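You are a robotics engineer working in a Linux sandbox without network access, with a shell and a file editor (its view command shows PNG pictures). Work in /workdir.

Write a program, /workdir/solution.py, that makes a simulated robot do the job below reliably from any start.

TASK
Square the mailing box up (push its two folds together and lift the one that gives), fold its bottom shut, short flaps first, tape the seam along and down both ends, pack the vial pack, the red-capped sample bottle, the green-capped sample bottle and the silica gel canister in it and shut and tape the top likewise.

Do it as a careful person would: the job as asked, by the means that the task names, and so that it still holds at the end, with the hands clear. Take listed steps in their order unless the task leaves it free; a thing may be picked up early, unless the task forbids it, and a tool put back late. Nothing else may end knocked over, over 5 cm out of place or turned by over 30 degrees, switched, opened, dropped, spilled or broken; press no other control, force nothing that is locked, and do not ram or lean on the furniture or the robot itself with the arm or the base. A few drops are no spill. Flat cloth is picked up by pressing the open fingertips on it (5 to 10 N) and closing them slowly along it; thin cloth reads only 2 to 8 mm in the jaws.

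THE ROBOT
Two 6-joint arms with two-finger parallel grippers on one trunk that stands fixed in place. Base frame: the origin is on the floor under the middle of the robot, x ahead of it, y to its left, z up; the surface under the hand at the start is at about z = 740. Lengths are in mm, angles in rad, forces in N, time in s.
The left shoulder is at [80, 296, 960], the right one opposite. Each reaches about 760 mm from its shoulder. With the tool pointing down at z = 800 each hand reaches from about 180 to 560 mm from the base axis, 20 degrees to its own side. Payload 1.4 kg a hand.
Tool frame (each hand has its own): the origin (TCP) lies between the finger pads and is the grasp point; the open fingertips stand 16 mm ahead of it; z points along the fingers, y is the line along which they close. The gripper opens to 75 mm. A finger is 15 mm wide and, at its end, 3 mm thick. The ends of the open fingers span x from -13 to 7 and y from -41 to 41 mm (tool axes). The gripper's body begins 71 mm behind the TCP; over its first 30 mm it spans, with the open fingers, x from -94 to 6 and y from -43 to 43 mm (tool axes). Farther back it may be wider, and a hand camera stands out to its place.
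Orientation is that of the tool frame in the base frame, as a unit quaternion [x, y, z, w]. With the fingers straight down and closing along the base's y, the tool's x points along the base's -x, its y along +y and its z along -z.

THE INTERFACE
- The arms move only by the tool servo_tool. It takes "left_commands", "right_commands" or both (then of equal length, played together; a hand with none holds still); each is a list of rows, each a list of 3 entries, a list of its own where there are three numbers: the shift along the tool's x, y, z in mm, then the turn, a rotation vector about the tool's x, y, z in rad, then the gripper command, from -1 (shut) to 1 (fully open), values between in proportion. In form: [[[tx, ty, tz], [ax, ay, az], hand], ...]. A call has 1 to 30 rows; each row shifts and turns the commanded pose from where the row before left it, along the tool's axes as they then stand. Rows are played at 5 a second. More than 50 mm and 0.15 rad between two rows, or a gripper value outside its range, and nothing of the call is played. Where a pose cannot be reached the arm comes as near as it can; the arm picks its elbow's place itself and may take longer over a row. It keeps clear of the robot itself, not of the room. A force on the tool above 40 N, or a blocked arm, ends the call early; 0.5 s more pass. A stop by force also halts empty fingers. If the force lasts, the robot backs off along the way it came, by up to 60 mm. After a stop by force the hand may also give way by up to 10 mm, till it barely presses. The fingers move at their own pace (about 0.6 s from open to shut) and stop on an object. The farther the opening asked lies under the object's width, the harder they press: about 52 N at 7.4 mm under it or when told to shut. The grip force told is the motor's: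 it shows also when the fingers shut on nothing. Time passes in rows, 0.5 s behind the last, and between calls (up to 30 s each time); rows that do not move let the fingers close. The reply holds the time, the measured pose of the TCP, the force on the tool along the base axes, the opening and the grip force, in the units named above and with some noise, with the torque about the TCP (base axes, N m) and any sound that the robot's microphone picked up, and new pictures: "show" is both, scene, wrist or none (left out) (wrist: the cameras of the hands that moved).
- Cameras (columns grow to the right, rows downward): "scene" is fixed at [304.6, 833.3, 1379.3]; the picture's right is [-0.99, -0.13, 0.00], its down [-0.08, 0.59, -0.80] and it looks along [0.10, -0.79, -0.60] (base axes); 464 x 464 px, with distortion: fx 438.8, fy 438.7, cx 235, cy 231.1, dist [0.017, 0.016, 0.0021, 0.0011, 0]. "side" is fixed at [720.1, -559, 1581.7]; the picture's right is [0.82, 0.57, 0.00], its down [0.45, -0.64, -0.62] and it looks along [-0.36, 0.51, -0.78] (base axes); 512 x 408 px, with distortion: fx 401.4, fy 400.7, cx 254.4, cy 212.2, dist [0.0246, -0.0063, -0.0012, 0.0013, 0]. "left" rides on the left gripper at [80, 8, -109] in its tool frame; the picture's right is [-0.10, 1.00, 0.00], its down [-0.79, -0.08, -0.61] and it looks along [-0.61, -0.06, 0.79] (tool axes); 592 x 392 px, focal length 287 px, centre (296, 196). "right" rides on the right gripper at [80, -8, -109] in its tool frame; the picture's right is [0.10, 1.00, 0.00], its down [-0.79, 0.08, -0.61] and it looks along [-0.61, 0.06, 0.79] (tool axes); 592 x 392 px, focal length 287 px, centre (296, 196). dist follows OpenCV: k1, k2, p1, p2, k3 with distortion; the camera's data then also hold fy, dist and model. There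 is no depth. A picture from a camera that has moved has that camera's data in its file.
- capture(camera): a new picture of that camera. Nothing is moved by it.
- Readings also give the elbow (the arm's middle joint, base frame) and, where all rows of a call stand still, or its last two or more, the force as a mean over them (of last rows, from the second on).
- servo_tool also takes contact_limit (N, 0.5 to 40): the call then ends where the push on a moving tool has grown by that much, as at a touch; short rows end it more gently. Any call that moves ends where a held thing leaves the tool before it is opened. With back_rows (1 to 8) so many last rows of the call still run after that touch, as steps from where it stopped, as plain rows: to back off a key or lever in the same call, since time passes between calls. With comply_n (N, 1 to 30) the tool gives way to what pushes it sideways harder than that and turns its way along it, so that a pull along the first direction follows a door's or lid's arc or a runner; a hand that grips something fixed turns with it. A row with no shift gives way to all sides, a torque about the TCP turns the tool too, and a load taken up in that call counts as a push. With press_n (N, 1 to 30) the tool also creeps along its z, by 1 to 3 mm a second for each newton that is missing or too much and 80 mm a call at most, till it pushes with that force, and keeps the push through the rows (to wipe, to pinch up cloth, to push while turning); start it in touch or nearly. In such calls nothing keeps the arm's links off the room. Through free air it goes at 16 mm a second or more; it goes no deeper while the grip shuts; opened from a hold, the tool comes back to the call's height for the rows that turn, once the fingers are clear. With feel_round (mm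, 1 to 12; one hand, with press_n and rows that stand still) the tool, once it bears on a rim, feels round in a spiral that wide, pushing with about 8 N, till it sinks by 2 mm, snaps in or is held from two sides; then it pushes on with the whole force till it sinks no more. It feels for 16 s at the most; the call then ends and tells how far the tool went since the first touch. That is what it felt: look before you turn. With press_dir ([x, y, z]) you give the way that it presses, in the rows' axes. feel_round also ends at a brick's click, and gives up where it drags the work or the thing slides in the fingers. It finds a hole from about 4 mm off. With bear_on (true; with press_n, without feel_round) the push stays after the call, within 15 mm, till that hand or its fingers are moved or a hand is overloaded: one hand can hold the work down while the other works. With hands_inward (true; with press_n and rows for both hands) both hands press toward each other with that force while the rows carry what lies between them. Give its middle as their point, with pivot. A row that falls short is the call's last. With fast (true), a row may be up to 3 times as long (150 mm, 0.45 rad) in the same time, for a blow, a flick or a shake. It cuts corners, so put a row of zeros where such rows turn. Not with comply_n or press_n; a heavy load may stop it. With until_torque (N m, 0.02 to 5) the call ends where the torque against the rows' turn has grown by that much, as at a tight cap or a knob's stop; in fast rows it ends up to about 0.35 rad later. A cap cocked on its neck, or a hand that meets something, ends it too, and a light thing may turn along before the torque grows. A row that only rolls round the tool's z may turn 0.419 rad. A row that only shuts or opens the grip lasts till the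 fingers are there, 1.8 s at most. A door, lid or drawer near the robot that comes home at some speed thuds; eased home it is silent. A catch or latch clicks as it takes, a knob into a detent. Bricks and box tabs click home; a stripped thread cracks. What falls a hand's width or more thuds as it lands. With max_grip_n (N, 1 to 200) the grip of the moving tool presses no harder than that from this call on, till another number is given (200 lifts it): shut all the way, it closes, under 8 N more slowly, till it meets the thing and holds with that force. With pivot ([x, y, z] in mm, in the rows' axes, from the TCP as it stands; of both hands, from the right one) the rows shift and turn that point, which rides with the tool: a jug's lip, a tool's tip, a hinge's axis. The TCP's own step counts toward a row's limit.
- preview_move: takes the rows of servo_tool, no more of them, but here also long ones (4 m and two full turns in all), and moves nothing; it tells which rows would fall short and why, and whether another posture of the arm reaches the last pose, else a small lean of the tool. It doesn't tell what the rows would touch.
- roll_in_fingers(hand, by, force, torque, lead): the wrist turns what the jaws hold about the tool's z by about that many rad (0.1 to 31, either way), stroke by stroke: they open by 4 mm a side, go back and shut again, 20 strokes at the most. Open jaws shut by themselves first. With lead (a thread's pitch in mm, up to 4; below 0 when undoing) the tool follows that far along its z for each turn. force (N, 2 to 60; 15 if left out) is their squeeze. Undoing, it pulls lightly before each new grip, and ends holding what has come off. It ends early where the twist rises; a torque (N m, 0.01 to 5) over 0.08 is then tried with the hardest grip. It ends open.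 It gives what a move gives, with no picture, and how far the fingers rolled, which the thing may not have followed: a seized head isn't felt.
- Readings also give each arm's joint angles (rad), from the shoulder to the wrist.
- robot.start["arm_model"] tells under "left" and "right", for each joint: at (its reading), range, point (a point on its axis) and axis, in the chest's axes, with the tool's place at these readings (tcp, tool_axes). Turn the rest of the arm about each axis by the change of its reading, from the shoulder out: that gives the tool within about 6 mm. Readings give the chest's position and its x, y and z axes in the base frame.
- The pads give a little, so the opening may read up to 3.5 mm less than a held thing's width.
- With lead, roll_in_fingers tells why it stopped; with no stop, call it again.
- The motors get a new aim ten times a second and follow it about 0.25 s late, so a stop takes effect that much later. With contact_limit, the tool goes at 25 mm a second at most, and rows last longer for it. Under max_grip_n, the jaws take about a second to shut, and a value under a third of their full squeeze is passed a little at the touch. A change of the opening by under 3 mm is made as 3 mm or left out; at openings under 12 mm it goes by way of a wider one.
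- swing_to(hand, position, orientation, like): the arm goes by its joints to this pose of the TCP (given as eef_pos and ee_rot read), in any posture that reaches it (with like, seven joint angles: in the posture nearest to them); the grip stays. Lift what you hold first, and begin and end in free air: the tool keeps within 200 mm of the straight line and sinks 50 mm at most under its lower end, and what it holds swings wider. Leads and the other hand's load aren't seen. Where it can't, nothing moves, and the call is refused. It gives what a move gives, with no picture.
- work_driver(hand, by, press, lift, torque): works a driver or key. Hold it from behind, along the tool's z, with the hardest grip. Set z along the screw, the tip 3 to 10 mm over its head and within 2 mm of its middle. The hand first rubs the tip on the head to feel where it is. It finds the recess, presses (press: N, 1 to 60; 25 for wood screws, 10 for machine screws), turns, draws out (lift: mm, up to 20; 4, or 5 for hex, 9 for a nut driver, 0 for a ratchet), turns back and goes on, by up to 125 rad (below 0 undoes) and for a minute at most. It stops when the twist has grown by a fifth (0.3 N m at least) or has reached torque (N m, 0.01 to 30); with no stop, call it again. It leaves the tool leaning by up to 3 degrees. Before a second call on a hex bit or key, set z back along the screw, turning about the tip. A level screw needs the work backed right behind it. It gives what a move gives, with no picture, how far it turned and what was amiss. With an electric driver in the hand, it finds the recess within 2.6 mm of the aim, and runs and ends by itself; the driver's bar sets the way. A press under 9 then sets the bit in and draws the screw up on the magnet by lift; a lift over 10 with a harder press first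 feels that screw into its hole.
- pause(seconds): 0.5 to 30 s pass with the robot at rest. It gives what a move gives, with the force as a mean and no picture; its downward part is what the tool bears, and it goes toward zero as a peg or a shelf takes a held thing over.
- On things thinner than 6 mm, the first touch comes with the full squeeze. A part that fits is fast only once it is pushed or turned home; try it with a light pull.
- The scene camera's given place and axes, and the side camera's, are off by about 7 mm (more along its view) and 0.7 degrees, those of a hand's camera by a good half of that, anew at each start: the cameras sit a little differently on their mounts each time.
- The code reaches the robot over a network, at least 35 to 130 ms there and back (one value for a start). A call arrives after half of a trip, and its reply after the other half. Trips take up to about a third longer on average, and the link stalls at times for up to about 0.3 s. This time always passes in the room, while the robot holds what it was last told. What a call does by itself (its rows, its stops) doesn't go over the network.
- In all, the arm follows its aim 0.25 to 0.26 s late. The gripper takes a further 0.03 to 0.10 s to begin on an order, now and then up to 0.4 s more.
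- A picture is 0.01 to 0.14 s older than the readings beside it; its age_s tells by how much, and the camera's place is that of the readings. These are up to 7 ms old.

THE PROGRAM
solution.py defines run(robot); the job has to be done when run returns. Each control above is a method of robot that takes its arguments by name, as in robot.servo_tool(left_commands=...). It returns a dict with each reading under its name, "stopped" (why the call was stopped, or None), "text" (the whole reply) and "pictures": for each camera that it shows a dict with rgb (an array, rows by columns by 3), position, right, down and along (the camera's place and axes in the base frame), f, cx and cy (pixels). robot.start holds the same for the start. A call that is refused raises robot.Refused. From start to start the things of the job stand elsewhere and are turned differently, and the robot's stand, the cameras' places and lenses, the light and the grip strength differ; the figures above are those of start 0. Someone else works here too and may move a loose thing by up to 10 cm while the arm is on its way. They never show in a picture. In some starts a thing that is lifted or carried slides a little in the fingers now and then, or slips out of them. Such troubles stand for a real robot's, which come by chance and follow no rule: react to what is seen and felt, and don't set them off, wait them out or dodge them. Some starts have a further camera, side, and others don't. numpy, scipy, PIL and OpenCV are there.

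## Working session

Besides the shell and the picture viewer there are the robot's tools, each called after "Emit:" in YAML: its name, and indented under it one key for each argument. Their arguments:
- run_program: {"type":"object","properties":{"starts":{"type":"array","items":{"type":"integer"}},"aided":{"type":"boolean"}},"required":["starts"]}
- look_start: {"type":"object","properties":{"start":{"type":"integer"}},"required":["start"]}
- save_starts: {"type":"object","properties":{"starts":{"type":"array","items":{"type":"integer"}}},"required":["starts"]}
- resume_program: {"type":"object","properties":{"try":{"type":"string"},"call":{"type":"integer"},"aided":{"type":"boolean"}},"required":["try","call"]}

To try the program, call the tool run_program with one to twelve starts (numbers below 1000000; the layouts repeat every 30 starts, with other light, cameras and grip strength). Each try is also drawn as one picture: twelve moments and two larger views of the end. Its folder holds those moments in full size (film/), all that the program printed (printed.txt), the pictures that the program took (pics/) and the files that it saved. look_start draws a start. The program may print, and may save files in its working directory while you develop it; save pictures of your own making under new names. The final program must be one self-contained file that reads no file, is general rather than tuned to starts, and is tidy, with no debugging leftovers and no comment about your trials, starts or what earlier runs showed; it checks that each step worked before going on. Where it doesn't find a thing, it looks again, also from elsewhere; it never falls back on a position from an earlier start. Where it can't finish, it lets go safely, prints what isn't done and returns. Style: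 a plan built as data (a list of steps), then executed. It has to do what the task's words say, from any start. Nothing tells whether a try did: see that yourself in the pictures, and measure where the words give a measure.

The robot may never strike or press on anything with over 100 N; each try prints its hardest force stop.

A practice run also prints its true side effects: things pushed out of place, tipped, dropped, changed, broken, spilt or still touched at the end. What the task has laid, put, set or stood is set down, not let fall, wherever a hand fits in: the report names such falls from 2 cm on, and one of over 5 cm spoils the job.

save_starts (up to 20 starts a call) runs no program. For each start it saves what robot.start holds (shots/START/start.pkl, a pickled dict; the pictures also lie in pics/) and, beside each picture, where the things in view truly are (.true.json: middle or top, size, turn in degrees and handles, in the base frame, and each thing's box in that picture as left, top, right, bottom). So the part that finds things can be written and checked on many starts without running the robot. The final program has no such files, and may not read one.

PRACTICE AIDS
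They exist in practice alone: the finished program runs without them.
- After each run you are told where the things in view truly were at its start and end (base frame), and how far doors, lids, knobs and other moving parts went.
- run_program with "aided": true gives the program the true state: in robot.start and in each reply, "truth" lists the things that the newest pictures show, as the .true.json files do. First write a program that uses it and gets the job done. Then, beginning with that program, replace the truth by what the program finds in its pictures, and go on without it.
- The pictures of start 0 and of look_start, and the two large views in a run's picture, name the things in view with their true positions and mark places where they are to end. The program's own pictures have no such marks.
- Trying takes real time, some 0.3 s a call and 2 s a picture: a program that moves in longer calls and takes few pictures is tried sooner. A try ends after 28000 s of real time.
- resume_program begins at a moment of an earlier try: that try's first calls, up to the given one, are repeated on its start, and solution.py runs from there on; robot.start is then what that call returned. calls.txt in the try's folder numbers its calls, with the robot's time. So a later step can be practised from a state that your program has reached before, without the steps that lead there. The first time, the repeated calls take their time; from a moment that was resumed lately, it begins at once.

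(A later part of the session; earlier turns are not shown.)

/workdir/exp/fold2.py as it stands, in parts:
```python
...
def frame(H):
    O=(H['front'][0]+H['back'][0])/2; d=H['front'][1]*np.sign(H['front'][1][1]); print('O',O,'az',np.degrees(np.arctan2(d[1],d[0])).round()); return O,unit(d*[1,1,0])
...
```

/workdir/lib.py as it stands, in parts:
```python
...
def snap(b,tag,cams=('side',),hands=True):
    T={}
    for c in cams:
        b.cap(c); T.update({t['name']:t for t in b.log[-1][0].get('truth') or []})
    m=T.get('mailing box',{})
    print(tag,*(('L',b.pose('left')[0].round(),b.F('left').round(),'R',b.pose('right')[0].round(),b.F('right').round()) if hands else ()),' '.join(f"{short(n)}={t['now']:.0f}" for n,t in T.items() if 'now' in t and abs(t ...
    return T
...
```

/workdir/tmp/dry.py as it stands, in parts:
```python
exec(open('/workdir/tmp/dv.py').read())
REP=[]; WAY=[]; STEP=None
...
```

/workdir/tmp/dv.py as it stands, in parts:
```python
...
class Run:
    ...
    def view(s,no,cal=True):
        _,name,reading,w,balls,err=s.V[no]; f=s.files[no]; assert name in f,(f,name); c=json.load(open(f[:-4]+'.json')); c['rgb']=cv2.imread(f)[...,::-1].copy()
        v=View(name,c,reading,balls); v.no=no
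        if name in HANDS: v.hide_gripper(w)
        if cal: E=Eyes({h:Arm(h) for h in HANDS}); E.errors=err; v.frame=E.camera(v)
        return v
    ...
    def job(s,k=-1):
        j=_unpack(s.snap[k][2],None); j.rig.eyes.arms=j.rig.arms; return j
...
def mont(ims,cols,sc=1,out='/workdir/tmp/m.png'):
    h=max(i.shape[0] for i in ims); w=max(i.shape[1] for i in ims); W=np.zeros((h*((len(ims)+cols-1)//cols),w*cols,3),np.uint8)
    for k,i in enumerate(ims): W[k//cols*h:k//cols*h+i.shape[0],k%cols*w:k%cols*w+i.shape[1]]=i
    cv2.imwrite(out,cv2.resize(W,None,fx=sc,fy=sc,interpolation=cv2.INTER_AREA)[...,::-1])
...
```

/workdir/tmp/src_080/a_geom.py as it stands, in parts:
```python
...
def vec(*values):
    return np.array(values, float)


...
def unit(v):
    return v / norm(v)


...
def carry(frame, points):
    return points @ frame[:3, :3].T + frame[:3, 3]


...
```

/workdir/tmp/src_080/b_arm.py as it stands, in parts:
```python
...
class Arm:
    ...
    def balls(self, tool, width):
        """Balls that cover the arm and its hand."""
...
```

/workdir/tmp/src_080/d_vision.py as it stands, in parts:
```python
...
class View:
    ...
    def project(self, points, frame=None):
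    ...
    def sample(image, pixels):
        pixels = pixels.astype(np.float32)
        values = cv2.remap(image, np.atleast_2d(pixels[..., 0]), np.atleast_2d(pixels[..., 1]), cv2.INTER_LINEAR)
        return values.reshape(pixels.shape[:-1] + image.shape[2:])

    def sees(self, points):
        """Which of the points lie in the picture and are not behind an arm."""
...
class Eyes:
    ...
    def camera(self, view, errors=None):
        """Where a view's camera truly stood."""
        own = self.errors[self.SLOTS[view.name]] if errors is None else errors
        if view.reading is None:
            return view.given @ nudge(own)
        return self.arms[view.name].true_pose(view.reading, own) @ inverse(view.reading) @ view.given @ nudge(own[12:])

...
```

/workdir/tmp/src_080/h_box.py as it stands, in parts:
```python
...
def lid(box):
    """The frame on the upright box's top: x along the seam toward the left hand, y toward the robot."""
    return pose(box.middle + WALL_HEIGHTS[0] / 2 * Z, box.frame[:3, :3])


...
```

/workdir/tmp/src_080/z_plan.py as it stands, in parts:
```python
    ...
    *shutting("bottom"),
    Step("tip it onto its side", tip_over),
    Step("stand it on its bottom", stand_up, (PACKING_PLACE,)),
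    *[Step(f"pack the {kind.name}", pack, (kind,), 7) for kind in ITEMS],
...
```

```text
truly, parts that move: mailing box back bottom flap turns from 90 (shut) to 0 (open) degrees: 0 at the start, -16.2 to 90.3 on the way, 89.9 at the end; mailing box left bottom flap turns from 90 (shut) to 0 (open) degrees: 0 at the start, 0 to 159.8 on the way, 89.7 at the end; mailing box right bottom flap turns from 90 (shut) to 0 (open) degrees: -0 at the start, -0 to 151.2 on the way, 89.7 at the end; mailing box front bottom flap turns from 90 (shut) to 0 (open) degrees: 0 at the start, -1.6 to 90 on the way, 89.9 at the end; mailing box left wall turns from 90 (shut) to 0 (open) degrees: 2 at the start, 2 to 135 on the way, 87.9 at the end; mailing box back wall turns from 90 (shut) to 0 (open) degrees: 178 at the start, 45 to 178 on the way, 92.1 at the end; mailing box right wall turns from 90 (shut) to 0 (open) degrees: 2 at the start, 2 to 135 on the way, 87.9 at the end; mailing box left top flap turns from 90 (shut) to 0 (open) degrees: 0 at the start, 0 to 157.8 on the way, 96 at the end
The box is packed, shut and taped.
real 2058 s 101 pics

start 65: the program ran to its end; ended at 1150 s after 580 calls; force stops 0; side effects: none; picture: runs/080_start65/film.png
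truly, at the start (base frame, mm): mailing box middle [410.0, 5.0, 742.0], turned -90.0 degrees; vial pack middle [299.0, 258.0, 759.0], turned 142.0 degrees; mailing box inside top [365.0, 5.0, 828.0], turned -90.0 degrees; red-capped sample bottle middle [260.0, -325.0, 775.0], turned 106.0 degrees; green-capped sample bottle middle [569.0, 166.0, 775.0], turned 134.0 degrees; silica gel canister middle [525.0, 257.0, 761.0], turned -102.0 degrees; mailing box left bottom flap middle [320.0, 40.0, 749.0], turned to 0.0 degrees (shut 90.0, open 0.0); blue tape gun middle [424.0, -456.0, 769.0], turned 2.0 degrees; mailing box front bottom flap middle [316.0, 5.0, 742.0], turned to 0.0 degrees (shut 90.0, open 0.0); mailing box left wall middle [410.0, 40.0, 749.0], turned to 2.0 degrees (shut 90.0, open 0.0); mailing box right bottom flap middle [320.0, -200.0, 745.0], turned to -0.0 degrees (shut 90.0, open 0.0); mailing box left top flap middle [500.0, 40.0, 749.0], turned to 0.0 degrees (shut 90.0, open 0.0); mailing box back bottom flap middle [316.0, -165.0, 752.0], turned to 0.0 degrees (shut 90.0, open 0.0); mailing box right wall middle [410.0, -200.0, 745.0], turned to 2.0 degrees (shut 90.0, open 0.0); mailing box front top flap middle [504.0, 5.0, 742.0], turned to 0.0 degrees (shut 90.0, open 0.0); mailing box back wall middle [410.0, -165.0, 752.0], turned to 178.0 degrees (shut 90.0, open 0.0)
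truly, at the end (base frame, mm): mailing box middle [486.0, -87.0, 792.0], turned -59.0 degrees; vial pack middle [460.0, -110.0, 765.0], turned 119.0 degrees; mailing box inside top [412.0, -132.0, 748.0], turned -59.0 degrees; red-capped sample bottle middle [412.0, -116.0, 778.0], turned -88.0 degrees; green-capped sample bottle middle [377.0, -144.0, 778.0], turned 96.0 degrees; silica gel canister middle [415.0, -163.0, 767.0], turned -105.0 degrees; mailing box back top flap middle [378.0, -160.0, 843.0], turned to 89.9 degrees (shut 90.0, open 0.0); mailing box right top flap middle [454.0, -203.0, 839.0], turned to 90.7 degrees (shut 90.0, open 0.0); mailing box back wall middle [341.0, -183.0, 792.0], turned to 92.1 degrees (shut 90.0, open 0.0); mailing box front top flap middle [449.0, -109.0, 843.0], turned to 90.3 degrees (shut 90.0, open 0.0); mailing box left top flap middle [374.0, -67.0, 837.0], turned to 93.3 degrees (shut 90.0, open 0.0); mailing box right wall middle [477.0, -239.0, 792.0], turned to 87.9 degrees (shut 90.0, open 0.0); mailing box back bottom flap middle [378.0, -160.0, 742.0], turned to 90.0 degrees (shut 90.0, open 0.0); mailing box left wall middle [350.0, -31.0, 792.0], turned to 87.9 degrees (shut 90.0, open 0.0); mailing box left bottom flap middle [374.0, -67.0, 745.0], turned to 89.7 degrees (shut 90.0, open 0.0); mailing box front bottom flap middle [449.0, -109.0, 742.0], turned to 90.0 degrees (shut 90.0, open 0.0)
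truly, parts that move: mailing box left bottom flap turns from 90 (shut) to 0 (open) degrees: 0 at the start, 0 to 153.5 on the way, 89.7 at the end; mailing box front bottom flap turns from 90 (shut) to 0 (open) degrees: 0 at the start, -0.1 to 90.3 on the way, 90 at the end; mailing box left wall turns from 90 (shut) to 0 (open) degrees: 2 at the start, 2 to 135 on the way, 87.9 at the end; mailing box right bottom flap turns from 90 (shut) to 0 (open) degrees: -0 at the start, -0 to 149.5 on the way, 89.7 at the end; mailing box left top flap turns from 90 (shut) to 0 (open) degrees: 0 at the start, 0 to 153.6 on the way, 93.3 at the end; mailing box back bottom flap turns from 90 (shut) to 0 (open) degrees: 0 at the start, -16.4 to 90.3 on the way, 90 at the end; mailing box right wall turns from 90 (shut) to 0 (open) degrees: 2 at the start, 2 to 135 on the way, 87.9 at the end; mailing box front top flap turns from 90 (shut) to 0 (open) degrees: 0 at the start, -17.1 to 90.4 on the way, 90.3 at the end
The box is packed, shut and taped.
real 2074 s 102 pics

start 66: the program ran to its end; ended at 1105 s after 538 calls; force stops 0; side effects: none; picture: runs/080_start66/film.png
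truly, at the start (base frame, mm): mailing box middle [460.0, 105.0, 742.0], turned -90.0 degrees; vial pack middle [339.0, 398.0, 759.0], turned 92.0 degrees; mailing box inside top [415.0, 105.0, 828.0], turned -90.0 degrees; red-capped sample bottle middle [452.0, -242.0, 775.0], turned -43.0 degrees; green-capped sample bottle middle [435.0, 372.0, 775.0], turned 134.0 degrees; silica gel canister middle [583.0, 292.0, 761.0], turned -120.0 degrees; mailing box back bottom flap middle [366.0, -65.0, 752.0], turned to 0.0 degrees (shut 90.0, open 0.0); mailing box right bottom flap middle [370.0, -100.0, 745.0], turned to -0.0 degrees (shut 90.0, open 0.0); mailing box left bottom flap middle [370.0, 140.0, 749.0], turned to 0.0 degrees (shut 90.0, open 0.0); mailing box front bottom flap middle [366.0, 105.0, 742.0], turned to 0.0 degrees (shut 90.0, open 0.0); mailing box back wall middle [460.0, -65.0, 752.0], turned to 178.0 degrees (shut 90.0, open 0.0); mailing box right wall middle [460.0, -100.0, 745.0], turned to 2.0 degrees (shut 90.0, open 0.0); mailing box left wall middle [460.0, 140.0, 749.0], turned to 2.0 degrees (shut 90.0, open 0.0); mailing box back top flap middle [554.0, -65.0, 752.0], turned to 0.0 degrees (shut 90.0, open 0.0); mailing box right top flap middle [550.0, -100.0, 745.0], turned to -0.0 degrees (shut 90.0, open 0.0); mailing box left top flap middle [550.0, 140.0, 749.0], turned to 0.0 degrees (shut 90.0, open 0.0)
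truly, at the end (base frame, mm): mailing box middle [501.0, -91.0, 792.0], turned -59.0 degrees; vial pack middle [472.0, -114.0, 766.0], turned -61.0 degrees; red-capped sample bottle middle [427.0, -121.0, 778.0], turned 73.0 degrees; green-capped sample bottle middle [389.0, -147.0, 778.0], turned 61.0 degrees; silica gel canister middle [427.0, -164.0, 766.0], turned 80.0 degrees; mailing box back top flap middle [393.0, -163.0, 843.0], turned to 89.9 degrees (shut 90.0, open 0.0); mailing box right top flap middle [468.0, -207.0, 838.0], turned to 91.4 degrees (shut 90.0, open 0.0); mailing box back wall middle [356.0, -186.0, 792.0], turned to 92.1 degrees (shut 90.0, open 0.0); mailing box front top flap middle [464.0, -113.0, 843.0], turned to 90.4 degrees (shut 90.0, open 0.0); mailing box left top flap middle [389.0, -70.0, 836.0], turned to 93.7 degrees (shut 90.0, open 0.0); mailing box right wall middle [491.0, -243.0, 792.0], turned to 87.9 degrees (shut 90.0, open 0.0); mailing box back bottom flap middle [393.0, -163.0, 742.0], turned to 90.0 degrees (shut 90.0, open 0.0); mailing box left wall middle [366.0, -34.0, 792.0], turned to 87.9 degrees (shut 90.0, open 0.0); mailing box right bottom flap middle [468.0, -207.0, 745.0], turned to 89.7 degrees (shut 90.0, open 0.0); blue tape gun middle [476.0, -356.0, 769.0], turned 2.0 degrees; mailing box left bottom flap middle [389.0, -70.0, 745.0], turned to 89.7 degrees (shut 90.0, open 0.0)
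truly, parts that move: mailing box back bottom flap turns from 90 (shut) to 0 (open) degrees: 0 at the start, -15.4 to 90.4 on the way, 90 at the end; mailing box right bottom flap turns from 90 (shut) to 0 (open) degrees: -0 at the start, -0 to 155.1 on the way, 89.7 at the end; mailing box left bottom flap turns from 90 (shut) to 0 (open) degrees: 0 at the start, 0 to 151 on the way, 89.7 at the end; mailing box front bottom flap turns from 90 (shut) to 0 (open) degrees: 0 at the start, -0.1 to 90.3 on the way, 90 at the end; mailing box back wall turns from 90 (shut) to 0 (open) degrees: 178 at the start, 45 to 178 on the way, 92.1 at the end; mailing box right wall turns from 90 (shut) to 0 (open) degrees: 2 at the start, 2 to 135 on the way, 87.9 at the end; mailing box left wall turns from 90 (shut) to 0 (open) degrees: 2 at the start, 2 to 135 on the way, 87.9 at the end; mailing box back top flap turns from 90 (shut) to 0 (open) degrees: 0 at the start, -0.2 to 90.3 on the way, 89.9 at the end
square the box up: the fold did not give
The box is packed, shut and taped.
real 1975 s 85 pics

start 68: the program ran to its end; ended at 1103 s after 555 calls; force stops 0; side effects: none; picture: runs/080_start68/film.png
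truly, at the start (base frame, mm): mailing box middle [510.0, 55.0, 742.0], turned -90.0 degrees; vial pack middle [381.0, 356.0, 759.0], turned 120.0 degrees; mailing box inside top [465.0, 55.0, 828.0], turned -90.0 degrees; red-capped sample bottle middle [465.0, -274.0, 775.0], turned 35.0 degrees; green-capped sample bottle middle [647.0, 266.0, 775.0], turned -54.0 degrees; silica gel canister middle [466.0, 230.0, 761.0], turned -140.0 degrees; mailing box back bottom flap middle [416.0, -115.0, 752.0], turned to 0.0 degrees (shut 90.0, open 0.0); mailing box right bottom flap middle [420.0, -150.0, 745.0], turned to -0.0 degrees (shut 90.0, open 0.0); mailing box front bottom flap middle [416.0, 55.0, 742.0], turned to 0.0 degrees (shut 90.0, open 0.0); mailing box left bottom flap middle [420.0, 90.0, 749.0], turned to 0.0 degrees (shut 90.0, open 0.0); mailing box back wall middle [510.0, -115.0, 752.0], turned to 178.0 degrees (shut 90.0, open 0.0); mailing box right wall middle [510.0, -150.0, 745.0], turned to 2.0 degrees (shut 90.0, open 0.0); mailing box left wall middle [510.0, 90.0, 749.0], turned to 2.0 degrees (shut 90.0, open 0.0); mailing box back top flap middle [604.0, -115.0, 752.0], turned to 0.0 degrees (shut 90.0, open 0.0); mailing box right top flap middle [600.0, -150.0, 745.0], turned to -0.0 degrees (shut 90.0, open 0.0); mailing box front top flap middle [604.0, 55.0, 742.0], turned to 0.0 degrees (shut 90.0, open 0.0)
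truly, at the end (base frame, mm): mailing box middle [493.0, -93.0, 792.0], turned -60.0 degrees; vial pack middle [465.0, -114.0, 766.0], turned 120.0 degrees; mailing box back top flap middle [383.0, -163.0, 843.0], turned to 90.0 degrees (shut 90.0, open 0.0); mailing box right top flap middle [456.0, -208.0, 838.0], turned to 91.1 degrees (shut 90.0, open 0.0); mailing box back wall middle [345.0, -184.0, 792.0], turned to 92.3 degrees (shut 90.0, open 0.0); mailing box front top flap middle [455.0, -114.0, 843.0], turned to 90.4 degrees (shut 90.0, open 0.0); mailing box left top flap middle [381.0, -69.0, 835.0], turned to 95.3 degrees (shut 90.0, open 0.0); mailing box right wall middle [479.0, -245.0, 792.0], turned to 87.7 degrees (shut 90.0, open 0.0); mailing box left wall middle [359.0, -33.0, 792.0], turned to 87.7 degrees (shut 90.0, open 0.0); mailing box left bottom flap middle [381.0, -70.0, 745.0], turned to 89.7 degrees (shut 90.0, open 0.0); blue tape gun middle [525.0, -405.0, 769.0], turned 3.0 degrees
truly, parts that move: mailing box back bottom flap turns from 90 (shut) to 0 (open) degrees: 0 at the start, -15.1 to 90.4 on the way, 90 at the end; mailing box right bottom flap turns from 90 (shut) to 0 (open) degrees: -0 at the start, -0 to 154.5 on the way, 89.7 at the end; mailing box front bottom flap turns from 90 (shut) to 0 (open) degrees: 0 at the start, -1.1 to 90.4 on the way, 90 at the end; mailing box left bottom flap turns from 90 (shut) to 0 (open) degrees: 0 at the start, 0 to 154.4 on the way, 89.7 at the end; mailing box back wall turns from 90 (shut) to 0 (open) degrees: 178 at the start, 45 to 178 on the way, 92.3 at the end; mailing box right wall turns from 90 (shut) to 0 (open) degrees: 2 at the start, 2 to 135 on the way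, 87.7 at the end; mailing box left wall turns from 90 (shut) to 0 (open) degrees: 2 at the start, 2 to 135 on the way, 87.7 at the end; mailing box back top flap turns from 90 (shut) to 0 (open) degrees: 0 at the start, 0 to 90.3 on the way, 90 at the end
The box is packed, shut and taped.
real 2085 s 88 pics

start 70: the program ran to its end; ended at 1214 s after 613 calls; force stops 0; side effects: none; picture: runs/080_start70/film.png
truly, at the start (base frame, mm): mailing box middle [386.0, -4.0, 742.0], turned -99.0 degrees; vial pack middle [318.0, 232.0, 759.0], turned 128.0 degrees; mailing box inside top [342.0, 2.0, 828.0], turned -99.0 degrees; red-capped sample bottle middle [398.0, -347.0, 775.0], turned 50.0 degrees; green-capped sample bottle middle [461.0, 167.0, 775.0], turned -106.0 degrees; silica gel canister middle [531.0, 186.0, 761.0], turned 92.0 degrees; mailing box back bottom flap middle [267.0, -158.0, 752.0], turned to 0.0 degrees (shut 90.0, open 0.0); mailing box back wall middle [360.0, -172.0, 752.0], turned to 178.0 degrees (shut 90.0, open 0.0); mailing box right bottom flap middle [265.0, -193.0, 745.0], turned to -0.0 degrees (shut 90.0, open 0.0); mailing box right wall middle [354.0, -207.0, 745.0], turned to 2.0 degrees (shut 90.0, open 0.0); mailing box front bottom flap middle [293.0, 10.0, 742.0], turned to 0.0 degrees (shut 90.0, open 0.0); mailing box back top flap middle [452.0, -187.0, 752.0], turned to 0.0 degrees (shut 90.0, open 0.0); mailing box left bottom flap middle [302.0, 44.0, 749.0], turned to 0.0 degrees (shut 90.0, open 0.0); mailing box left wall middle [391.0, 30.0, 749.0], turned to 2.0 degrees (shut 90.0, open 0.0); mailing box right top flap middle [443.0, -221.0, 745.0], turned to -0.0 degrees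 (shut 90.0, open 0.0); mailing box front top flap middle [479.0, -19.0, 742.0], turned to 0.0 degrees (shut 90.0, open 0.0)
truly, at the end (base frame, mm): mailing box middle [486.0, -94.0, 792.0], turned -60.0 degrees; mailing box back top flap middle [376.0, -165.0, 843.0], turned to 90.0 degrees (shut 90.0, open 0.0); mailing box right top flap middle [451.0, -209.0, 838.0], turned to 91.1 degrees (shut 90.0, open 0.0); mailing box back wall middle [339.0, -187.0, 792.0], turned to 92.2 degrees (shut 90.0, open 0.0); mailing box front top flap middle [448.0, -115.0, 843.0], turned to 90.4 degrees (shut 90.0, open 0.0); mailing box left top flap middle [374.0, -71.0, 836.0], turned to 94.2 degrees (shut 90.0, open 0.0); mailing box right wall middle [474.0, -245.0, 792.0], turned to 87.8 degrees (shut 90.0, open 0.0); mailing box left wall middle [351.0, -35.0, 792.0], turned to 87.8 degrees (shut 90.0, open 0.0); blue tape gun middle [439.0, -503.0, 769.0], turned 0.0 degrees
truly, parts that move: mailing box back bottom flap turns from 90 (shut) to 0 (open) degrees: 0 at the start, -15 to 90.3 on the way, 90 at the end; mailing box back wall turns from 90 (shut) to 0 (open) degrees: 178 at the start, 45 to 178 on the way, 92.2 at the end; mailing box right bottom flap turns from 90 (shut) to 0 (open) degrees: -0 at the start, -0 to 147.6 on the way, 89.7 at the end; mailing box right wall turns from 90 (shut) to 0 (open) degrees: 2 at the start, 2 to 135 on the way, 87.8 at the end; mailing box front bottom flap turns from 90 (shut) to 0 (open) degrees: 0 at the start, -2 to 90.3 on the way, 89.9 at the end; mailing box back top flap turns from 90 (shut) to 0 (open) degrees: 0 at the start, -0.1 to 90.3 on the way, 90 at the end; mailing box left bottom flap turns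 from 90 (shut) to 0 (open) degrees: 0 at the start, 0 to 158.2 on the way, 89.7 at the end; mailing box left wall turns from 90 (shut) to 0 (open) degrees: 2 at the start, 2 to 135 on the way, 87.8 at the end
  !stop 113 stopped in row 9 (right hand): the held thing left the tool; the commanded pose is now the measured one
lay the tape gun ready: a move was cut short (stopped in row 9 (right hand): the held thing left the tool; the commanded pose is now the measured one)
  !stop 395 stopped in row 1 (left hand): the held thing left the tool; the commanded pose is now the measured one
pack the green-capped sample bottle: a move was cut short (stopped in row 1 (left hand): the held thing left the tool; the commanded pose is now the measured one)
The box is packed, shut and taped.
real 2124 s 114 pics

start 71: the program ran to its end; ended at 1139 s after 556 calls; force stops 0; side effects: none; picture: runs/080_start71/film.png
truly, at the start (base frame, mm): mailing box middle [442.0, 7.0, 742.0], turned -89.0 degrees; vial pack middle [592.0, 193.0, 759.0], turned 38.0 degrees; mailing box inside top [397.0, 7.0, 828.0], turned -89.0 degrees; red-capped sample bottle middle [412.0, -353.0, 775.0], turned -10.0 degrees; green-capped sample bottle middle [636.0, 77.0, 775.0], turned -174.0 degrees; silica gel canister middle [369.0, 200.0, 761.0], turned 58.0 degrees; mailing box left bottom flap middle [352.0, 42.0, 749.0], turned to 0.0 degrees (shut 90.0, open 0.0); mailing box back bottom flap middle [350.0, -163.0, 752.0], turned to 0.0 degrees (shut 90.0, open 0.0); mailing box front bottom flap middle [348.0, 6.0, 742.0], turned to 0.0 degrees (shut 90.0, open 0.0); mailing box right bottom flap middle [354.0, -199.0, 745.0], turned to -0.0 degrees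 (shut 90.0, open 0.0); mailing box left wall middle [442.0, 42.0, 749.0], turned to 2.0 degrees (shut 90.0, open 0.0); mailing box back wall middle [444.0, -163.0, 752.0], turned to 178.0 degrees (shut 90.0, open 0.0); mailing box right wall middle [444.0, -198.0, 745.0], turned to 2.0 degrees (shut 90.0, open 0.0); mailing box left top flap middle [532.0, 43.0, 749.0], turned to 0.0 degrees (shut 90.0, open 0.0); mailing box front top flap middle [536.0, 8.0, 742.0], turned to 0.0 degrees (shut 90.0, open 0.0); mailing box back top flap middle [538.0, -162.0, 752.0], turned to 0.0 degrees (shut 90.0, open 0.0)
truly, at the end (base frame, mm): mailing box middle [492.0, -98.0, 792.0], turned -59.0 degrees; vial pack middle [460.0, -117.0, 766.0], turned -59.0 degrees; mailing box inside top [417.0, -143.0, 748.0], turned -59.0 degrees; red-capped sample bottle middle [416.0, -126.0, 780.0], turned 119.0 degrees; green-capped sample bottle middle [380.0, -150.0, 778.0], turned 147.0 degrees; silica gel canister middle [418.0, -172.0, 767.0], turned 21.0 degrees; mailing box back top flap middle [383.0, -170.0, 843.0], turned to 90.1 degrees (shut 90.0, open 0.0); mailing box right top flap middle [457.0, -214.0, 838.0], turned to 92.1 degrees (shut 90.0, open 0.0); mailing box back wall middle [345.0, -192.0, 792.0], turned to 92.2 degrees (shut 90.0, open 0.0); mailing box front top flap middle [455.0, -120.0, 843.0], turned to 90.4 degrees (shut 90.0, open 0.0); mailing box left top flap middle [380.0, -77.0, 836.0], turned to 94.2 degrees (shut 90.0, open 0.0); mailing box right wall middle [481.0, -250.0, 792.0], turned to 87.8 degrees (shut 90.0, open 0.0); mailing box back bottom flap middle [383.0, -170.0, 742.0], turned to 90.0 degrees (shut 90.0, open 0.0); mailing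 box left wall middle [357.0, -40.0, 792.0], turned to 87.8 degrees (shut 90.0, open 0.0); mailing box left bottom flap middle [380.0, -77.0, 745.0], turned to 89.7 degrees (shut 90.0, open 0.0); mailing box front bottom flap middle [455.0, -120.0, 742.0], turned to 90.0 degrees (shut 90.0, open 0.0)
truly, parts that move: mailing box left bottom flap turns from 90 (shut) to 0 (open) degrees: 0 at the start, 0 to 161.2 on the way, 89.7 at the end; mailing box back bottom flap turns from 90 (shut) to 0 (open) degrees: 0 at the start, -15.9 to 90.3 on the way, 90 at the end; mailing box front bottom flap turns from 90 (shut) to 0 (open) degrees: 0 at the start, -3.2 to 90.3 on the way, 90 at the end; mailing box right bottom flap turns from 90 (shut) to 0 (open) degrees: -0 at the start, -0 to 147.1 on the way, 89.7 at the end; mailing box left wall turns from 90 (shut) to 0 (open) degrees: 2 at the start, 2 to 135 on the way, 87.8 at the end; mailing box back wall turns from 90 (shut) to 0 (open) degrees: 178 at the start, 45 to 178 on the way, 92.2 at the end; mailing box right wall turns from 90 (shut) to 0 (open) degrees: 2 at the start, 2 to 135 on the way, 87.8 at the end; mailing box left top flap turns from 90 (shut) to 0 (open) degrees: 0 at the start, 0 to 154.9 on the way, 94.2 at the end
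The box is packed, shut and taped.
real 2027 s 83 pics

start 72: the program ran to its end; ended at 1115 s after 564 calls; force stops 0; side effects: none; picture: runs/080_start72/film.png
truly, at the start (base frame, mm): mailing box middle [439.0, 11.0, 742.0], turned -92.0 degrees; vial pack middle [480.0, 272.0, 759.0], turned 146.0 degrees; mailing box inside top [395.0, 13.0, 828.0], turned -92.0 degrees; red-capped sample bottle middle [606.0, -317.0, 775.0], turned -116.0 degrees; green-capped sample bottle middle [626.0, 257.0, 775.0], turned -30.0 degrees; silica gel canister middle [587.0, 182.0, 761.0], turned 165.0 degrees; mailing box back bottom flap middle [339.0, -155.0, 752.0], turned to 0.0 degrees (shut 90.0, open 0.0); mailing box front bottom flap middle [346.0, 15.0, 742.0], turned to 0.0 degrees (shut 90.0, open 0.0); mailing box left bottom flap middle [351.0, 50.0, 749.0], turned to 0.0 degrees (shut 90.0, open 0.0); mailing box back wall middle [433.0, -159.0, 752.0], turned to 178.0 degrees (shut 90.0, open 0.0); mailing box left wall middle [441.0, 46.0, 749.0], turned to 2.0 degrees (shut 90.0, open 0.0); mailing box back top flap middle [526.0, -163.0, 752.0], turned to 0.0 degrees (shut 90.0, open 0.0); mailing box left top flap middle [531.0, 42.0, 749.0], turned to 0.0 degrees (shut 90.0, open 0.0); mailing box front top flap middle [533.0, 7.0, 742.0], turned to 0.0 degrees (shut 90.0, open 0.0)
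truly, at the end (base frame, mm): mailing box middle [494.0, -90.0, 792.0], turned -60.0 degrees; mailing box back top flap middle [384.0, -160.0, 843.0], turned to 89.9 degrees (shut 90.0, open 0.0); mailing box right top flap middle [459.0, -205.0, 839.0], turned to 90.6 degrees (shut 90.0, open 0.0); mailing box back wall middle [347.0, -182.0, 792.0], turned to 92.1 degrees (shut 90.0, open 0.0); mailing box front top flap middle [457.0, -112.0, 843.0], turned to 90.3 degrees (shut 90.0, open 0.0); mailing box left top flap middle [383.0, -67.0, 837.0], turned to 92.4 degrees (shut 90.0, open 0.0); mailing box right wall middle [481.0, -242.0, 792.0], turned to 87.9 degrees (shut 90.0, open 0.0); mailing box left wall middle [360.0, -31.0, 792.0], turned to 87.9 degrees (shut 90.0, open 0.0); blue tape gun middle [512.0, -461.0, 769.0], turned 7.0 degrees
truly, parts that move: mailing box back bottom flap turns from 90 (shut) to 0 (open) degrees: 0 at the start, -15 to 90.3 on the way, 89.9 at the end; mailing box front bottom flap turns from 90 (shut) to 0 (open) degrees: 0 at the start, 0 to 90.3 on the way, 90 at the end; mailing box left bottom flap turns from 90 (shut) to 0 (open) degrees: 0 at the start, 0 to 153.1 on the way, 89.7 at the end; mailing box back wall turns from 90 (shut) to 0 (open) degrees: 178 at the start, 45 to 178 on the way, 92.1 at the end; mailing box left wall turns from 90 (shut) to 0 (open) degrees: 2 at the start, 2 to 135 on the way, 87.9 at the end; mailing box back top flap turns from 90 (shut) to 0 (open) degrees: 0 at the start, 0 to 90.3 on the way, 89.9 at the end; mailing box left top flap turns from 90 (shut) to 0 (open) degrees: 0 at the start, 0 to 152.1 on the way, 92.4 at the end; mailing box front top flap turns from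 90 (shut) to 0 (open) degrees: 0 at the start, -16.3 to 90.3 on the way, 90.3 at the end
The box is packed, shut and taped.
real 1984 s 102 pics

start 51: the program ran to its end; ended at 1164 s after 566 calls; force stops 0; side effects: none; picture: runs/080_start51/film.png
truly, at the start (base frame, mm): mailing box middle [441.0, 33.0, 742.0], turned -68.0 degrees; vial pack middle [408.0, 296.0, 759.0], turned 31.0 degrees; mailing box inside top [399.0, 17.0, 828.0], turned -68.0 degrees; red-capped sample bottle middle [475.0, -305.0, 775.0], turned 94.0 degrees; green-capped sample bottle middle [596.0, 288.0, 775.0], turned -62.0 degrees; silica gel canister middle [596.0, 222.0, 761.0], turned -92.0 degrees; mailing box front bottom flap middle [354.0, -2.0, 742.0], turned to 0.0 degrees (shut 90.0, open 0.0); mailing box left bottom flap middle [344.0, 32.0, 749.0], turned to 0.0 degrees (shut 90.0, open 0.0); mailing box back bottom flap middle [417.0, -159.0, 752.0], turned to 0.0 degrees (shut 90.0, open 0.0); mailing box left wall middle [428.0, 66.0, 749.0], turned to 2.0 degrees (shut 90.0, open 0.0); mailing box back wall middle [504.0, -125.0, 752.0], turned to 178.0 degrees (shut 90.0, open 0.0); mailing box right wall middle [517.0, -158.0, 745.0], turned to 2.0 degrees (shut 90.0, open 0.0); mailing box left top flap middle [511.0, 99.0, 749.0], turned to 0.0 degrees (shut 90.0, open 0.0); mailing box front top flap middle [528.0, 68.0, 742.0], turned to 0.0 degrees (shut 90.0, open 0.0); mailing box back top flap middle [591.0, -90.0, 752.0], turned to 0.0 degrees (shut 90.0, open 0.0)
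truly, at the end (base frame, mm): mailing box middle [487.0, -96.0, 792.0], turned -59.0 degrees; vial pack middle [457.0, -116.0, 766.0], turned -59.0 degrees; red-capped sample bottle middle [413.0, -123.0, 780.0], turned -141.0 degrees; silica gel canister middle [414.0, -170.0, 767.0], turned -161.0 degrees; mailing box back top flap middle [378.0, -168.0, 843.0], turned to 89.9 degrees (shut 90.0, open 0.0); mailing box right top flap middle [453.0, -211.0, 837.0], turned to 92.5 degrees (shut 90.0, open 0.0); mailing box back wall middle [341.0, -190.0, 792.0], turned to 92.2 degrees (shut 90.0, open 0.0); mailing box front top flap middle [450.0, -118.0, 843.0], turned to 90.3 degrees (shut 90.0, open 0.0); mailing box left top flap middle [375.0, -74.0, 836.0], turned to 93.9 degrees (shut 90.0, open 0.0); mailing box right wall middle [476.0, -248.0, 792.0], turned to 87.8 degrees (shut 90.0, open 0.0); mailing box back bottom flap middle [378.0, -168.0, 742.0], turned to 90.0 degrees (shut 90.0, open 0.0); mailing box left wall middle [351.0, -38.0, 792.0], turned to 87.8 degrees (shut 90.0, open 0.0); mailing box right bottom flap middle [452.0, -211.0, 745.0], turned to 89.7 degrees (shut 90.0, open 0.0); mailing box left bottom flap middle [375.0, -74.0, 745.0], turned to 89.7 degrees (shut 90.0, open 0.0); mailing box front bottom flap middle [450.0, -118.0, 742.0], turned to 90.0 degrees (shut 90.0, open 0.0); blue tape gun middle [498.0, -421.0, 769.0], turned 0.0 degrees
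truly, parts that move: mailing box front bottom flap turns from 90 (shut) to 0 (open) degrees: 0 at the start, -2 to 90.4 on the way, 90 at the end; mailing box left bottom flap turns from 90 (shut) to 0 (open) degrees: 0 at the start, 0 to 155.5 on the way, 89.7 at the end; mailing box back bottom flap turns from 90 (shut) to 0 (open) degrees: 0 at the start, -16.7 to 90.3 on the way, 90 at the end; mailing box left wall turns from 90 (shut) to 0 (open) degrees: 2 at the start, 2 to 135 on the way, 87.8 at the end; mailing box back wall turns from 90 (shut) to 0 (open) degrees: 178 at the start, 45 to 178 on the way, 92.2 at the end; mailing box right wall turns from 90 (shut) to 0 (open) degrees: 2 at the start, 2 to 135 on the way, 87.8 at the end; mailing box left top flap turns from 90 (shut) to 0 (open) degrees: 0 at the start, 0 to 154.6 on the way, 93.9 at the end; mailing box front top flap turns from 90 (shut) to 0 (open) degrees: 0 at the start, -15.6 to 90.4 on the way, 90.3 at the end
make room: silica gel canister: there is no room to take the silica gel canister
The box is packed, shut and taped.
real 2175 s 86 pics

start 57: the program ran to its end; ended at 1176 s after 572 calls; force stops 0; side effects: none; picture: runs/080_start57/film.png
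truly, at the start (base frame, mm): mailing box middle [460.0, 55.0, 742.0], turned -90.0 degrees; vial pack middle [597.0, 324.0, 759.0], turned 115.0 degrees; mailing box inside top [415.0, 55.0, 828.0], turned -90.0 degrees; red-capped sample bottle middle [396.0, -291.0, 775.0], turned 84.0 degrees; green-capped sample bottle middle [488.0, 313.0, 775.0], turned 73.0 degrees; silica gel canister middle [407.0, 296.0, 761.0], turned -25.0 degrees; mailing box back bottom flap middle [366.0, -115.0, 752.0], turned to 0.0 degrees (shut 90.0, open 0.0); mailing box front bottom flap middle [366.0, 55.0, 742.0], turned to 0.0 degrees (shut 90.0, open 0.0); mailing box right bottom flap middle [370.0, -150.0, 745.0], turned to -0.0 degrees (shut 90.0, open 0.0); mailing box left bottom flap middle [370.0, 90.0, 749.0], turned to 0.0 degrees (shut 90.0, open 0.0); mailing box back wall middle [460.0, -115.0, 752.0], turned to 178.0 degrees (shut 90.0, open 0.0); mailing box right wall middle [460.0, -150.0, 745.0], turned to 2.0 degrees (shut 90.0, open 0.0); mailing box left wall middle [460.0, 90.0, 749.0], turned to 2.0 degrees (shut 90.0, open 0.0); mailing box back top flap middle [554.0, -115.0, 752.0], turned to 0.0 degrees (shut 90.0, open 0.0); mailing box right top flap middle [550.0, -150.0, 745.0], turned to -0.0 degrees (shut 90.0, open 0.0); mailing box front top flap middle [554.0, 55.0, 742.0], turned to 0.0 degrees (shut 90.0, open 0.0)
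truly, at the end (base frame, mm): mailing box middle [493.0, -93.0, 792.0], turned -60.0 degrees; mailing box back top flap middle [383.0, -164.0, 843.0], turned to 90.1 degrees (shut 90.0, open 0.0); mailing box right top flap middle [458.0, -208.0, 837.0], turned to 92.7 degrees (shut 90.0, open 0.0); mailing box back wall middle [346.0, -186.0, 792.0], turned to 92.0 degrees (shut 90.0, open 0.0); mailing box front top flap middle [455.0, -115.0, 843.0], turned to 90.4 degrees (shut 90.0, open 0.0); mailing box left top flap middle [380.0, -71.0, 836.0], turned to 94.4 degrees (shut 90.0, open 0.0); mailing box right wall middle [481.0, -245.0, 792.0], turned to 88.0 degrees (shut 90.0, open 0.0); mailing box left wall middle [357.0, -35.0, 792.0], turned to 88.0 degrees (shut 90.0, open 0.0); blue tape gun middle [475.0, -408.0, 769.0], turned 2.0 degrees
truly, parts that move: mailing box back bottom flap turns from 90 (shut) to 0 (open) degrees: 0 at the start, -16.3 to 90.4 on the way, 90 at the end; mailing box front bottom flap turns from 90 (shut) to 0 (open) degrees: 0 at the start, -1.5 to 90.4 on the way, 90 at the end; mailing box right bottom flap turns from 90 (shut) to 0 (open) degrees: -0 at the start, -0 to 153.3 on the way, 89.7 at the end; mailing box left bottom flap turns from 90 (shut) to 0 (open) degrees: 0 at the start, 0 to 154.7 on the way, 89.7 at the end; mailing box back wall turns from 90 (shut) to 0 (open) degrees: 178 at the start, 45 to 178 on the way, 92 at the end; mailing box right wall turns from 90 (shut) to 0 (open) degrees: 2 at the start, 2 to 135 on the way, 88 at the end; mailing box left wall turns from 90 (shut) to 0 (open) degrees: 2 at the start, 2 to 135 on the way, 88 at the end; mailing box back top flap turns from 90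 (shut) to 0 (open) degrees: 0 at the start, 0 to 90.4 on the way, 90.1 at the end
The box is packed, shut and taped.
real 2183 s 100 pics

start 59: the program ran to its end; ended at 1104 s after 531 calls; force stops 0; side effects: red-capped sample bottle was let fall 5 cm into its place; picture: runs/080_start59/film.png
truly, at the start (base frame, mm): mailing box middle [460.0, 5.0, 742.0], turned -90.0 degrees; vial pack middle [397.0, 306.0, 759.0], turned -33.0 degrees; mailing box inside top [415.0, 5.0, 828.0], turned -90.0 degrees; red-capped sample bottle middle [348.0, -343.0, 775.0], turned -111.0 degrees; green-capped sample bottle middle [304.0, 200.0, 775.0], turned -87.0 degrees; silica gel canister middle [517.0, 288.0, 761.0], turned -144.0 degrees; mailing box front bottom flap middle [366.0, 5.0, 742.0], turned to 0.0 degrees (shut 90.0, open 0.0); mailing box back bottom flap middle [366.0, -165.0, 752.0], turned to 0.0 degrees (shut 90.0, open 0.0); mailing box left bottom flap middle [370.0, 40.0, 749.0], turned to 0.0 degrees (shut 90.0, open 0.0); mailing box right bottom flap middle [370.0, -200.0, 745.0], turned to -0.0 degrees (shut 90.0, open 0.0); mailing box left wall middle [460.0, 40.0, 749.0], turned to 2.0 degrees (shut 90.0, open 0.0); mailing box back wall middle [460.0, -165.0, 752.0], turned to 178.0 degrees (shut 90.0, open 0.0); mailing box right wall middle [460.0, -200.0, 745.0], turned to 2.0 degrees (shut 90.0, open 0.0); mailing box left top flap middle [550.0, 40.0, 749.0], turned to 0.0 degrees (shut 90.0, open 0.0); mailing box front top flap middle [554.0, 5.0, 742.0], turned to 0.0 degrees (shut 90.0, open 0.0); mailing box back top flap middle [554.0, -165.0, 752.0], turned to 0.0 degrees (shut 90.0, open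 0.0)
truly, at the end (base frame, mm): mailing box middle [483.0, 19.0, 792.0], turned -71.0 degrees; vial pack middle [449.0, 7.0, 766.0], turned -70.0 degrees; red-capped sample bottle middle [333.0, -390.0, 759.0], turned 155.0 degrees; green-capped sample bottle middle [520.0, 382.0, 775.0], turned -94.0 degrees; silica gel canister middle [489.0, 463.0, 761.0], turned -82.0 degrees; mailing box left top flap middle [363.0, 103.0, 882.0], turned to 0.2 degrees (shut 90.0, open 0.0); mailing box right top flap middle [441.0, -127.0, 882.0], turned to -0.0 degrees (shut 90.0, open 0.0); mailing box back top flap middle [322.0, -43.0, 886.0], turned to 1.0 degrees (shut 90.0, open 0.0); mailing box left wall middle [363.0, 103.0, 792.0], turned to 87.9 degrees (shut 90.0, open 0.0); mailing box right wall middle [441.0, -127.0, 792.0], turned to 87.9 degrees (shut 90.0, open 0.0); mailing box back wall middle [321.0, -43.0, 792.0], turned to 92.1 degrees (shut 90.0, open 0.0); mailing box front top flap middle [485.0, 19.0, 886.0], turned to -2.6 degrees (shut 90.0, open 0.0); mailing box right bottom flap middle [426.0, -87.0, 746.0], turned to 90.0 degrees (shut 90.0, open 0.0); mailing box left bottom flap middle [378.0, 63.0, 746.0], turned to 90.0 degrees (shut 90.0, open 0.0); blue tape gun middle [474.0, -462.0, 769.0], turned 70.0 degrees
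truly, parts that move: mailing box front bottom flap turns from 90 (shut) to 0 (open) degrees: 0 at the start, -1.2 to 90.4 on the way, 90.2 at the end; mailing box back bottom flap turns from 90 (shut) to 0 (open) degrees: 0 at the start, -15.2 to 90.3 on the way, 90.1 at the end; mailing box left bottom flap turns from 90 (shut) to 0 (open) degrees: 0 at the start, 0 to 158.2 on the way, 90 at the end; mailing box right bottom flap turns from 90 (shut) to 0 (open) degrees: -0 at the start, -0 to 151.5 on the way, 90 at the end; mailing box left wall turns from 90 (shut) to 0 (open) degrees: 2 at the start, 2 to 135 on the way, 87.9 at the end; mailing box back wall turns from 90 (shut) to 0 (open) degrees: 178 at the start, 45 to 178 on the way, 92.1 at the end; mailing box right wall turns from 90 (shut) to 0 (open) degrees: 2 at the start, 2 to 135 on the way, 87.9 at the end; mailing box left top flap turns from 90 (shut) to 0 (open) degrees: 0 at the start, 0 to 0.2 on the way, 0.2 at the end
  !stop 54 stopped in row 6 (right hand): the held thing left the tool; the commanded pose is now the measured one
make room: red-capped sample bottle: a move was cut short (stopped in row 6 (right hand): the held thing left the tool; the commanded pose is now the measured one)
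make room: red-capped sample bottle: the fingers do not hold the red-capped sample bottle
  !stop 202 stopped in row 30 (left hand): the arm was blocked; the commanded pose is now the measured one
bottom: fold the far long flap: a move was cut short (stopped in row 30 (left hand): the arm was blocked; the commanded pose is now the measured one)
pack the red-capped sample bottle: the fingers do not hold the red-capped sample bottle
pack the red-capped sample bottle: the fingers do not hold the red-capped sample bottle
pack the red-capped sample bottle: the fingers do not hold the red-capped sample bottle
pack the red-capped sample bottle: the fingers do not hold the red-capped sample bottle
pack the red-capped sample bottle: the fingers do not hold the red-capped sample bottle
pack the red-capped sample bottle: the fingers do not hold the red-capped sample bottle
pack the red-capped sample bottle: the fingers do not hold the red-capped sample bottle
Not done: pack the red-capped sample bottle; pack the green-capped sample bottle; pack the silica gel canister; top: fold the short flaps; top: fold the far long flap; top: fold the near long flap; top: tape the seam; put the tape gun back
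real 1902 s 121 pics
```

View /workdir/runs/080_start61/film.png

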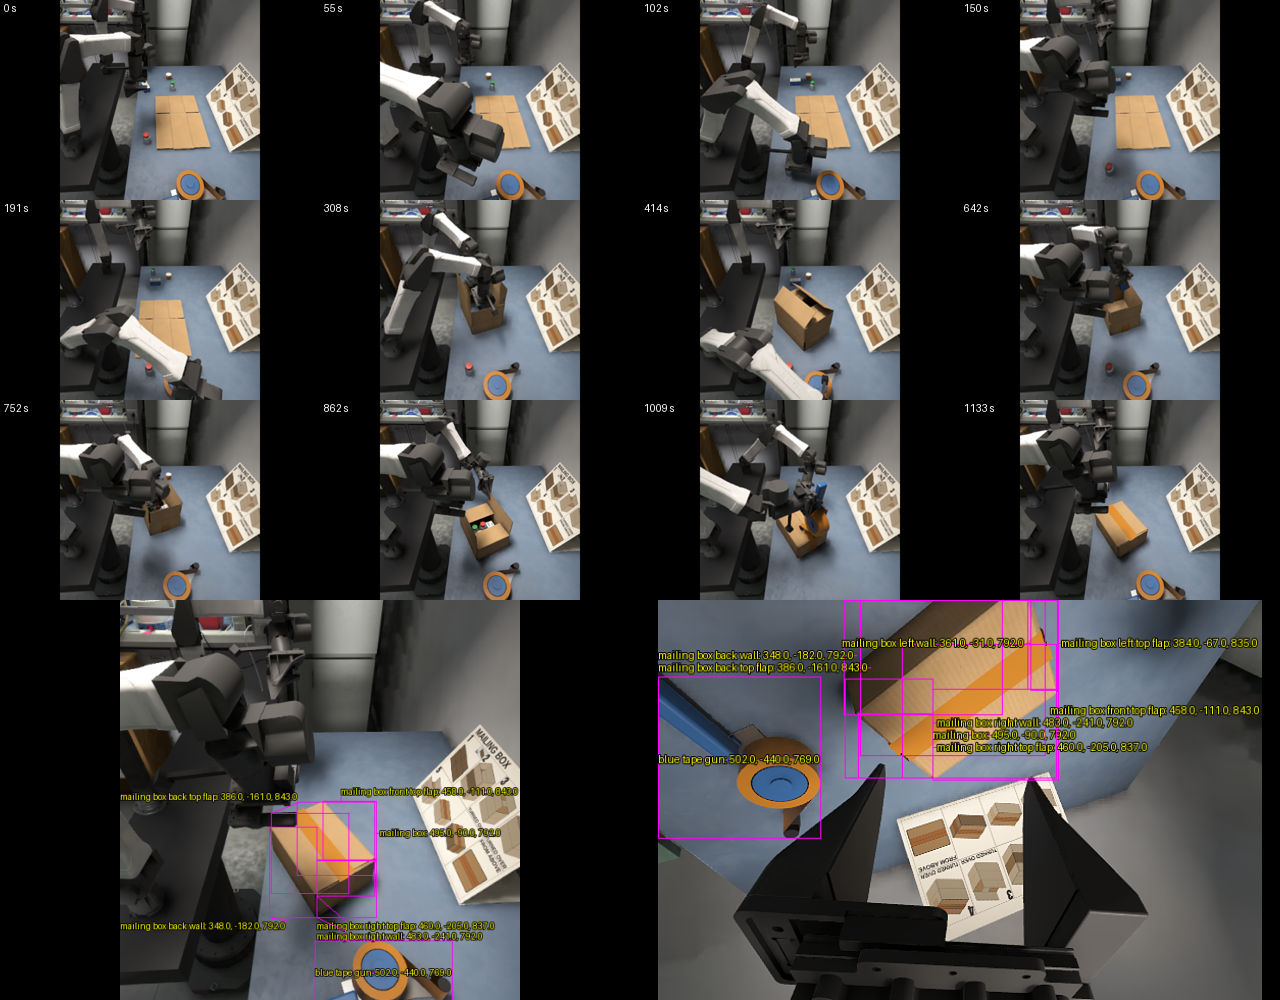

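```bash
cd /workdir; ls runs/080_start61 runs/080_start61/film; grep -h 'seam \[\|near end \[' runs/080_start6[1-5]/dev.txt | sed 's/box .*//' | cut -c1-160
```

```text
runs/080_start61:
calls.txt
dev.txt
film
film.png
log.pkl
pics
printed.txt
solution.py

runs/080_start61/film:
00_0s.png
01_55s.png
02_102s.png
03_150s.png
04_191s.png
05_308s.png
06_414s.png
07_642s.png
08_752s.png
09_862s.png
10_1009s.png
11_1133s.png
[267 t553] seam [0.96, 0.91, 0.91, 0.92, 0.91, 0.91, 0.91, 0.92, 0.92, 0.92, 0.92, 0.92, 0.91, 0.92, 0.92] 
[267 t553] near end [0.59, 0.62, 0.62] 
[525 t1093] seam [0.97, 0.9, 0.95, 0.93, 0.94, 0.9, 0.9, 0.9, 0.92, 0.91, 0.94, 0.92, 0.92, 0.9, 0.9] 
[525 t1093] near end [0.52, 0.5, 0.51] 
[292 t602] seam [0.95, 0.88, 0.91, 0.91, 0.92, 0.93, 0.91, 0.93, 0.94, 0.94, 0.91, 0.93, 0.92, 0.93, 0.95] 
[292 t602] near end [0.61, 0.65, 0.57] 
[569 t1160] seam [0.95, 0.9, 0.92, 0.91, 0.92, 0.9, 0.91, 0.94, 0.92, 0.93, 0.93, 0.92, 0.92, 0.9, 0.88] 
[569 t1160] near end [0.56, 0.54, 0.54] 
[262 t532] seam [0.96, 0.89, 0.86, 0.89, 0.9, 0.89, 0.92, 0.91, 0.9, 0.9, 0.89, 0.9, 0.93, 0.91, 0.91] 
[262 t532] near end [0.52, 0.47, 0.49] 
[545 t1089] seam [0.94, 0.91, 0.93, 0.92, 0.94, 0.91, 0.94, 0.95, 0.92, 0.94, 0.93, 0.93, 0.91, 0.91, 0.93] 
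[545 t1089] near end [0.56, 0.54, 0.57] 
[270 t542] seam [0.96, 0.93, 0.92, 0.94, 0.94, 0.93, 0.95, 0.94, 0.94, 0.94, 0.95, 0.95, 0.93, 0.95, 0.94] 
[270 t542] near end [0.88, 0.85, 0.8] 
[558 t1106] seam [1.0, 0.94, 0.92, 0.94, 0.93, 0.97, 0.95, 0.93, 0.92, 0.91, 0.94, 0.93, 0.92, 0.93, 0.92] 
[558 t1106] near end [0.64, 0.58, 0.57] 
```

```bash
cd /workdir; cat > tmp/ends.py <<'E'
exec(open('/workdir/tmp/dv.py').read())
def face(v,frame,s):
    a,b=np.meshgrid(np.linspace(-85,85,102),np.linspace(0,-101,61)); P=carry(frame,np.stack([np.full_like(a,s*123),a*s,b],-1))
    n=frame[:3,0]*s; c=P.mean((0,1)); q=unit(v.frame[:3,3]-c)@n*v.sees(P[::10,::10].reshape(-1,3)).mean()**3
    im=v.sample(v.rgb,v.project(P)).astype(float); return q,np.clip(im*170/max(np.percentile(im[...,0],70),20),0,255).astype(np.uint8)
def top(v,frame):
    a,b=np.meshgrid(np.linspace(-125,125,102),np.linspace(85,-85,61)); P=carry(frame,np.stack([a,b,2+0*a],-1)); c=P.mean((0,1))
    return unit(v.frame[:3,3]-c)[2]*v.sees(P[::10,::10].reshape(-1,3)).mean()**3,v.sample(v.rgb,v.project(P))
ims=[]
for r in sys.argv[1:]:
    R=Run(r); names=[s[1] for s in R.snap]; row=[]
    for after,until in (('tip it onto its side','stand it on its bottom'),('put the tape gun back',None)):
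        if after not in names: row+=[np.zeros((61,102,3),np.uint8)]*3; continue
        k=names.index(after); j=R.job(k); n0=R.snap[k][0]; fr=lid(j.box)
        ns=[n for n in R.V if n0-8<=n<=(n0 if until else 10**9)]; vs=[R.view(n) for n in ns]
        if not until:
            v=R.view([n for n in R.V if R.V[n][1]=='scene'][0],False); v.frame=j.rig.eyes.camera(v); v.rgb=cv2.imread(sorted(glob.glob(R.d+'/film/*.png'))[-1])[...,::-1].copy(); v.balls=v.balls[:1]*0+vec(0,0,0,1)
            if v.rgb.shape[:2]==v.free.shape: vs.append(v)
        c=[max((face(v,fr,s) for v in vs),key=lambda x:x[0]) for s in (-1,1)]; t=max((top(v,fr) for v in vs),key=lambda x:x[0])
        row+=[c[0][1]*(c[0][0]>.08),t[1],c[1][1]*(c[1][0]>.08)]
    # the bottom's tape seen after the box has been turned over
    if 'top: fold the short flaps' in names:
        a=names.index('pack the vial pack'); b=names.index('top: fold the short flaps'); fr=lid(R.job(b).box); vs=[R.view(n) for n in R.V if R.snap[a][0]-3<=n<=R.snap[b][0]]
        row+=[max((face(v,fr,s) for v in vs),key=lambda x:x[0])[1] for s in (-1,1)]
    im=np.hstack([np.pad(x,((2,2),(2,2),(0,0))) for x in row]).astype(np.uint8).copy(); cv2.putText(im,r,(3,12),0,.4,(0,255,0)); ims.append(im)
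mont(ims,1,1.3)
E
python3 tmp/ends.py 80:61 80:62 80:64 80:65 80:66 80:68 80:70 80:71 80:72 80:51 80:57
```

```text
(no output)
```

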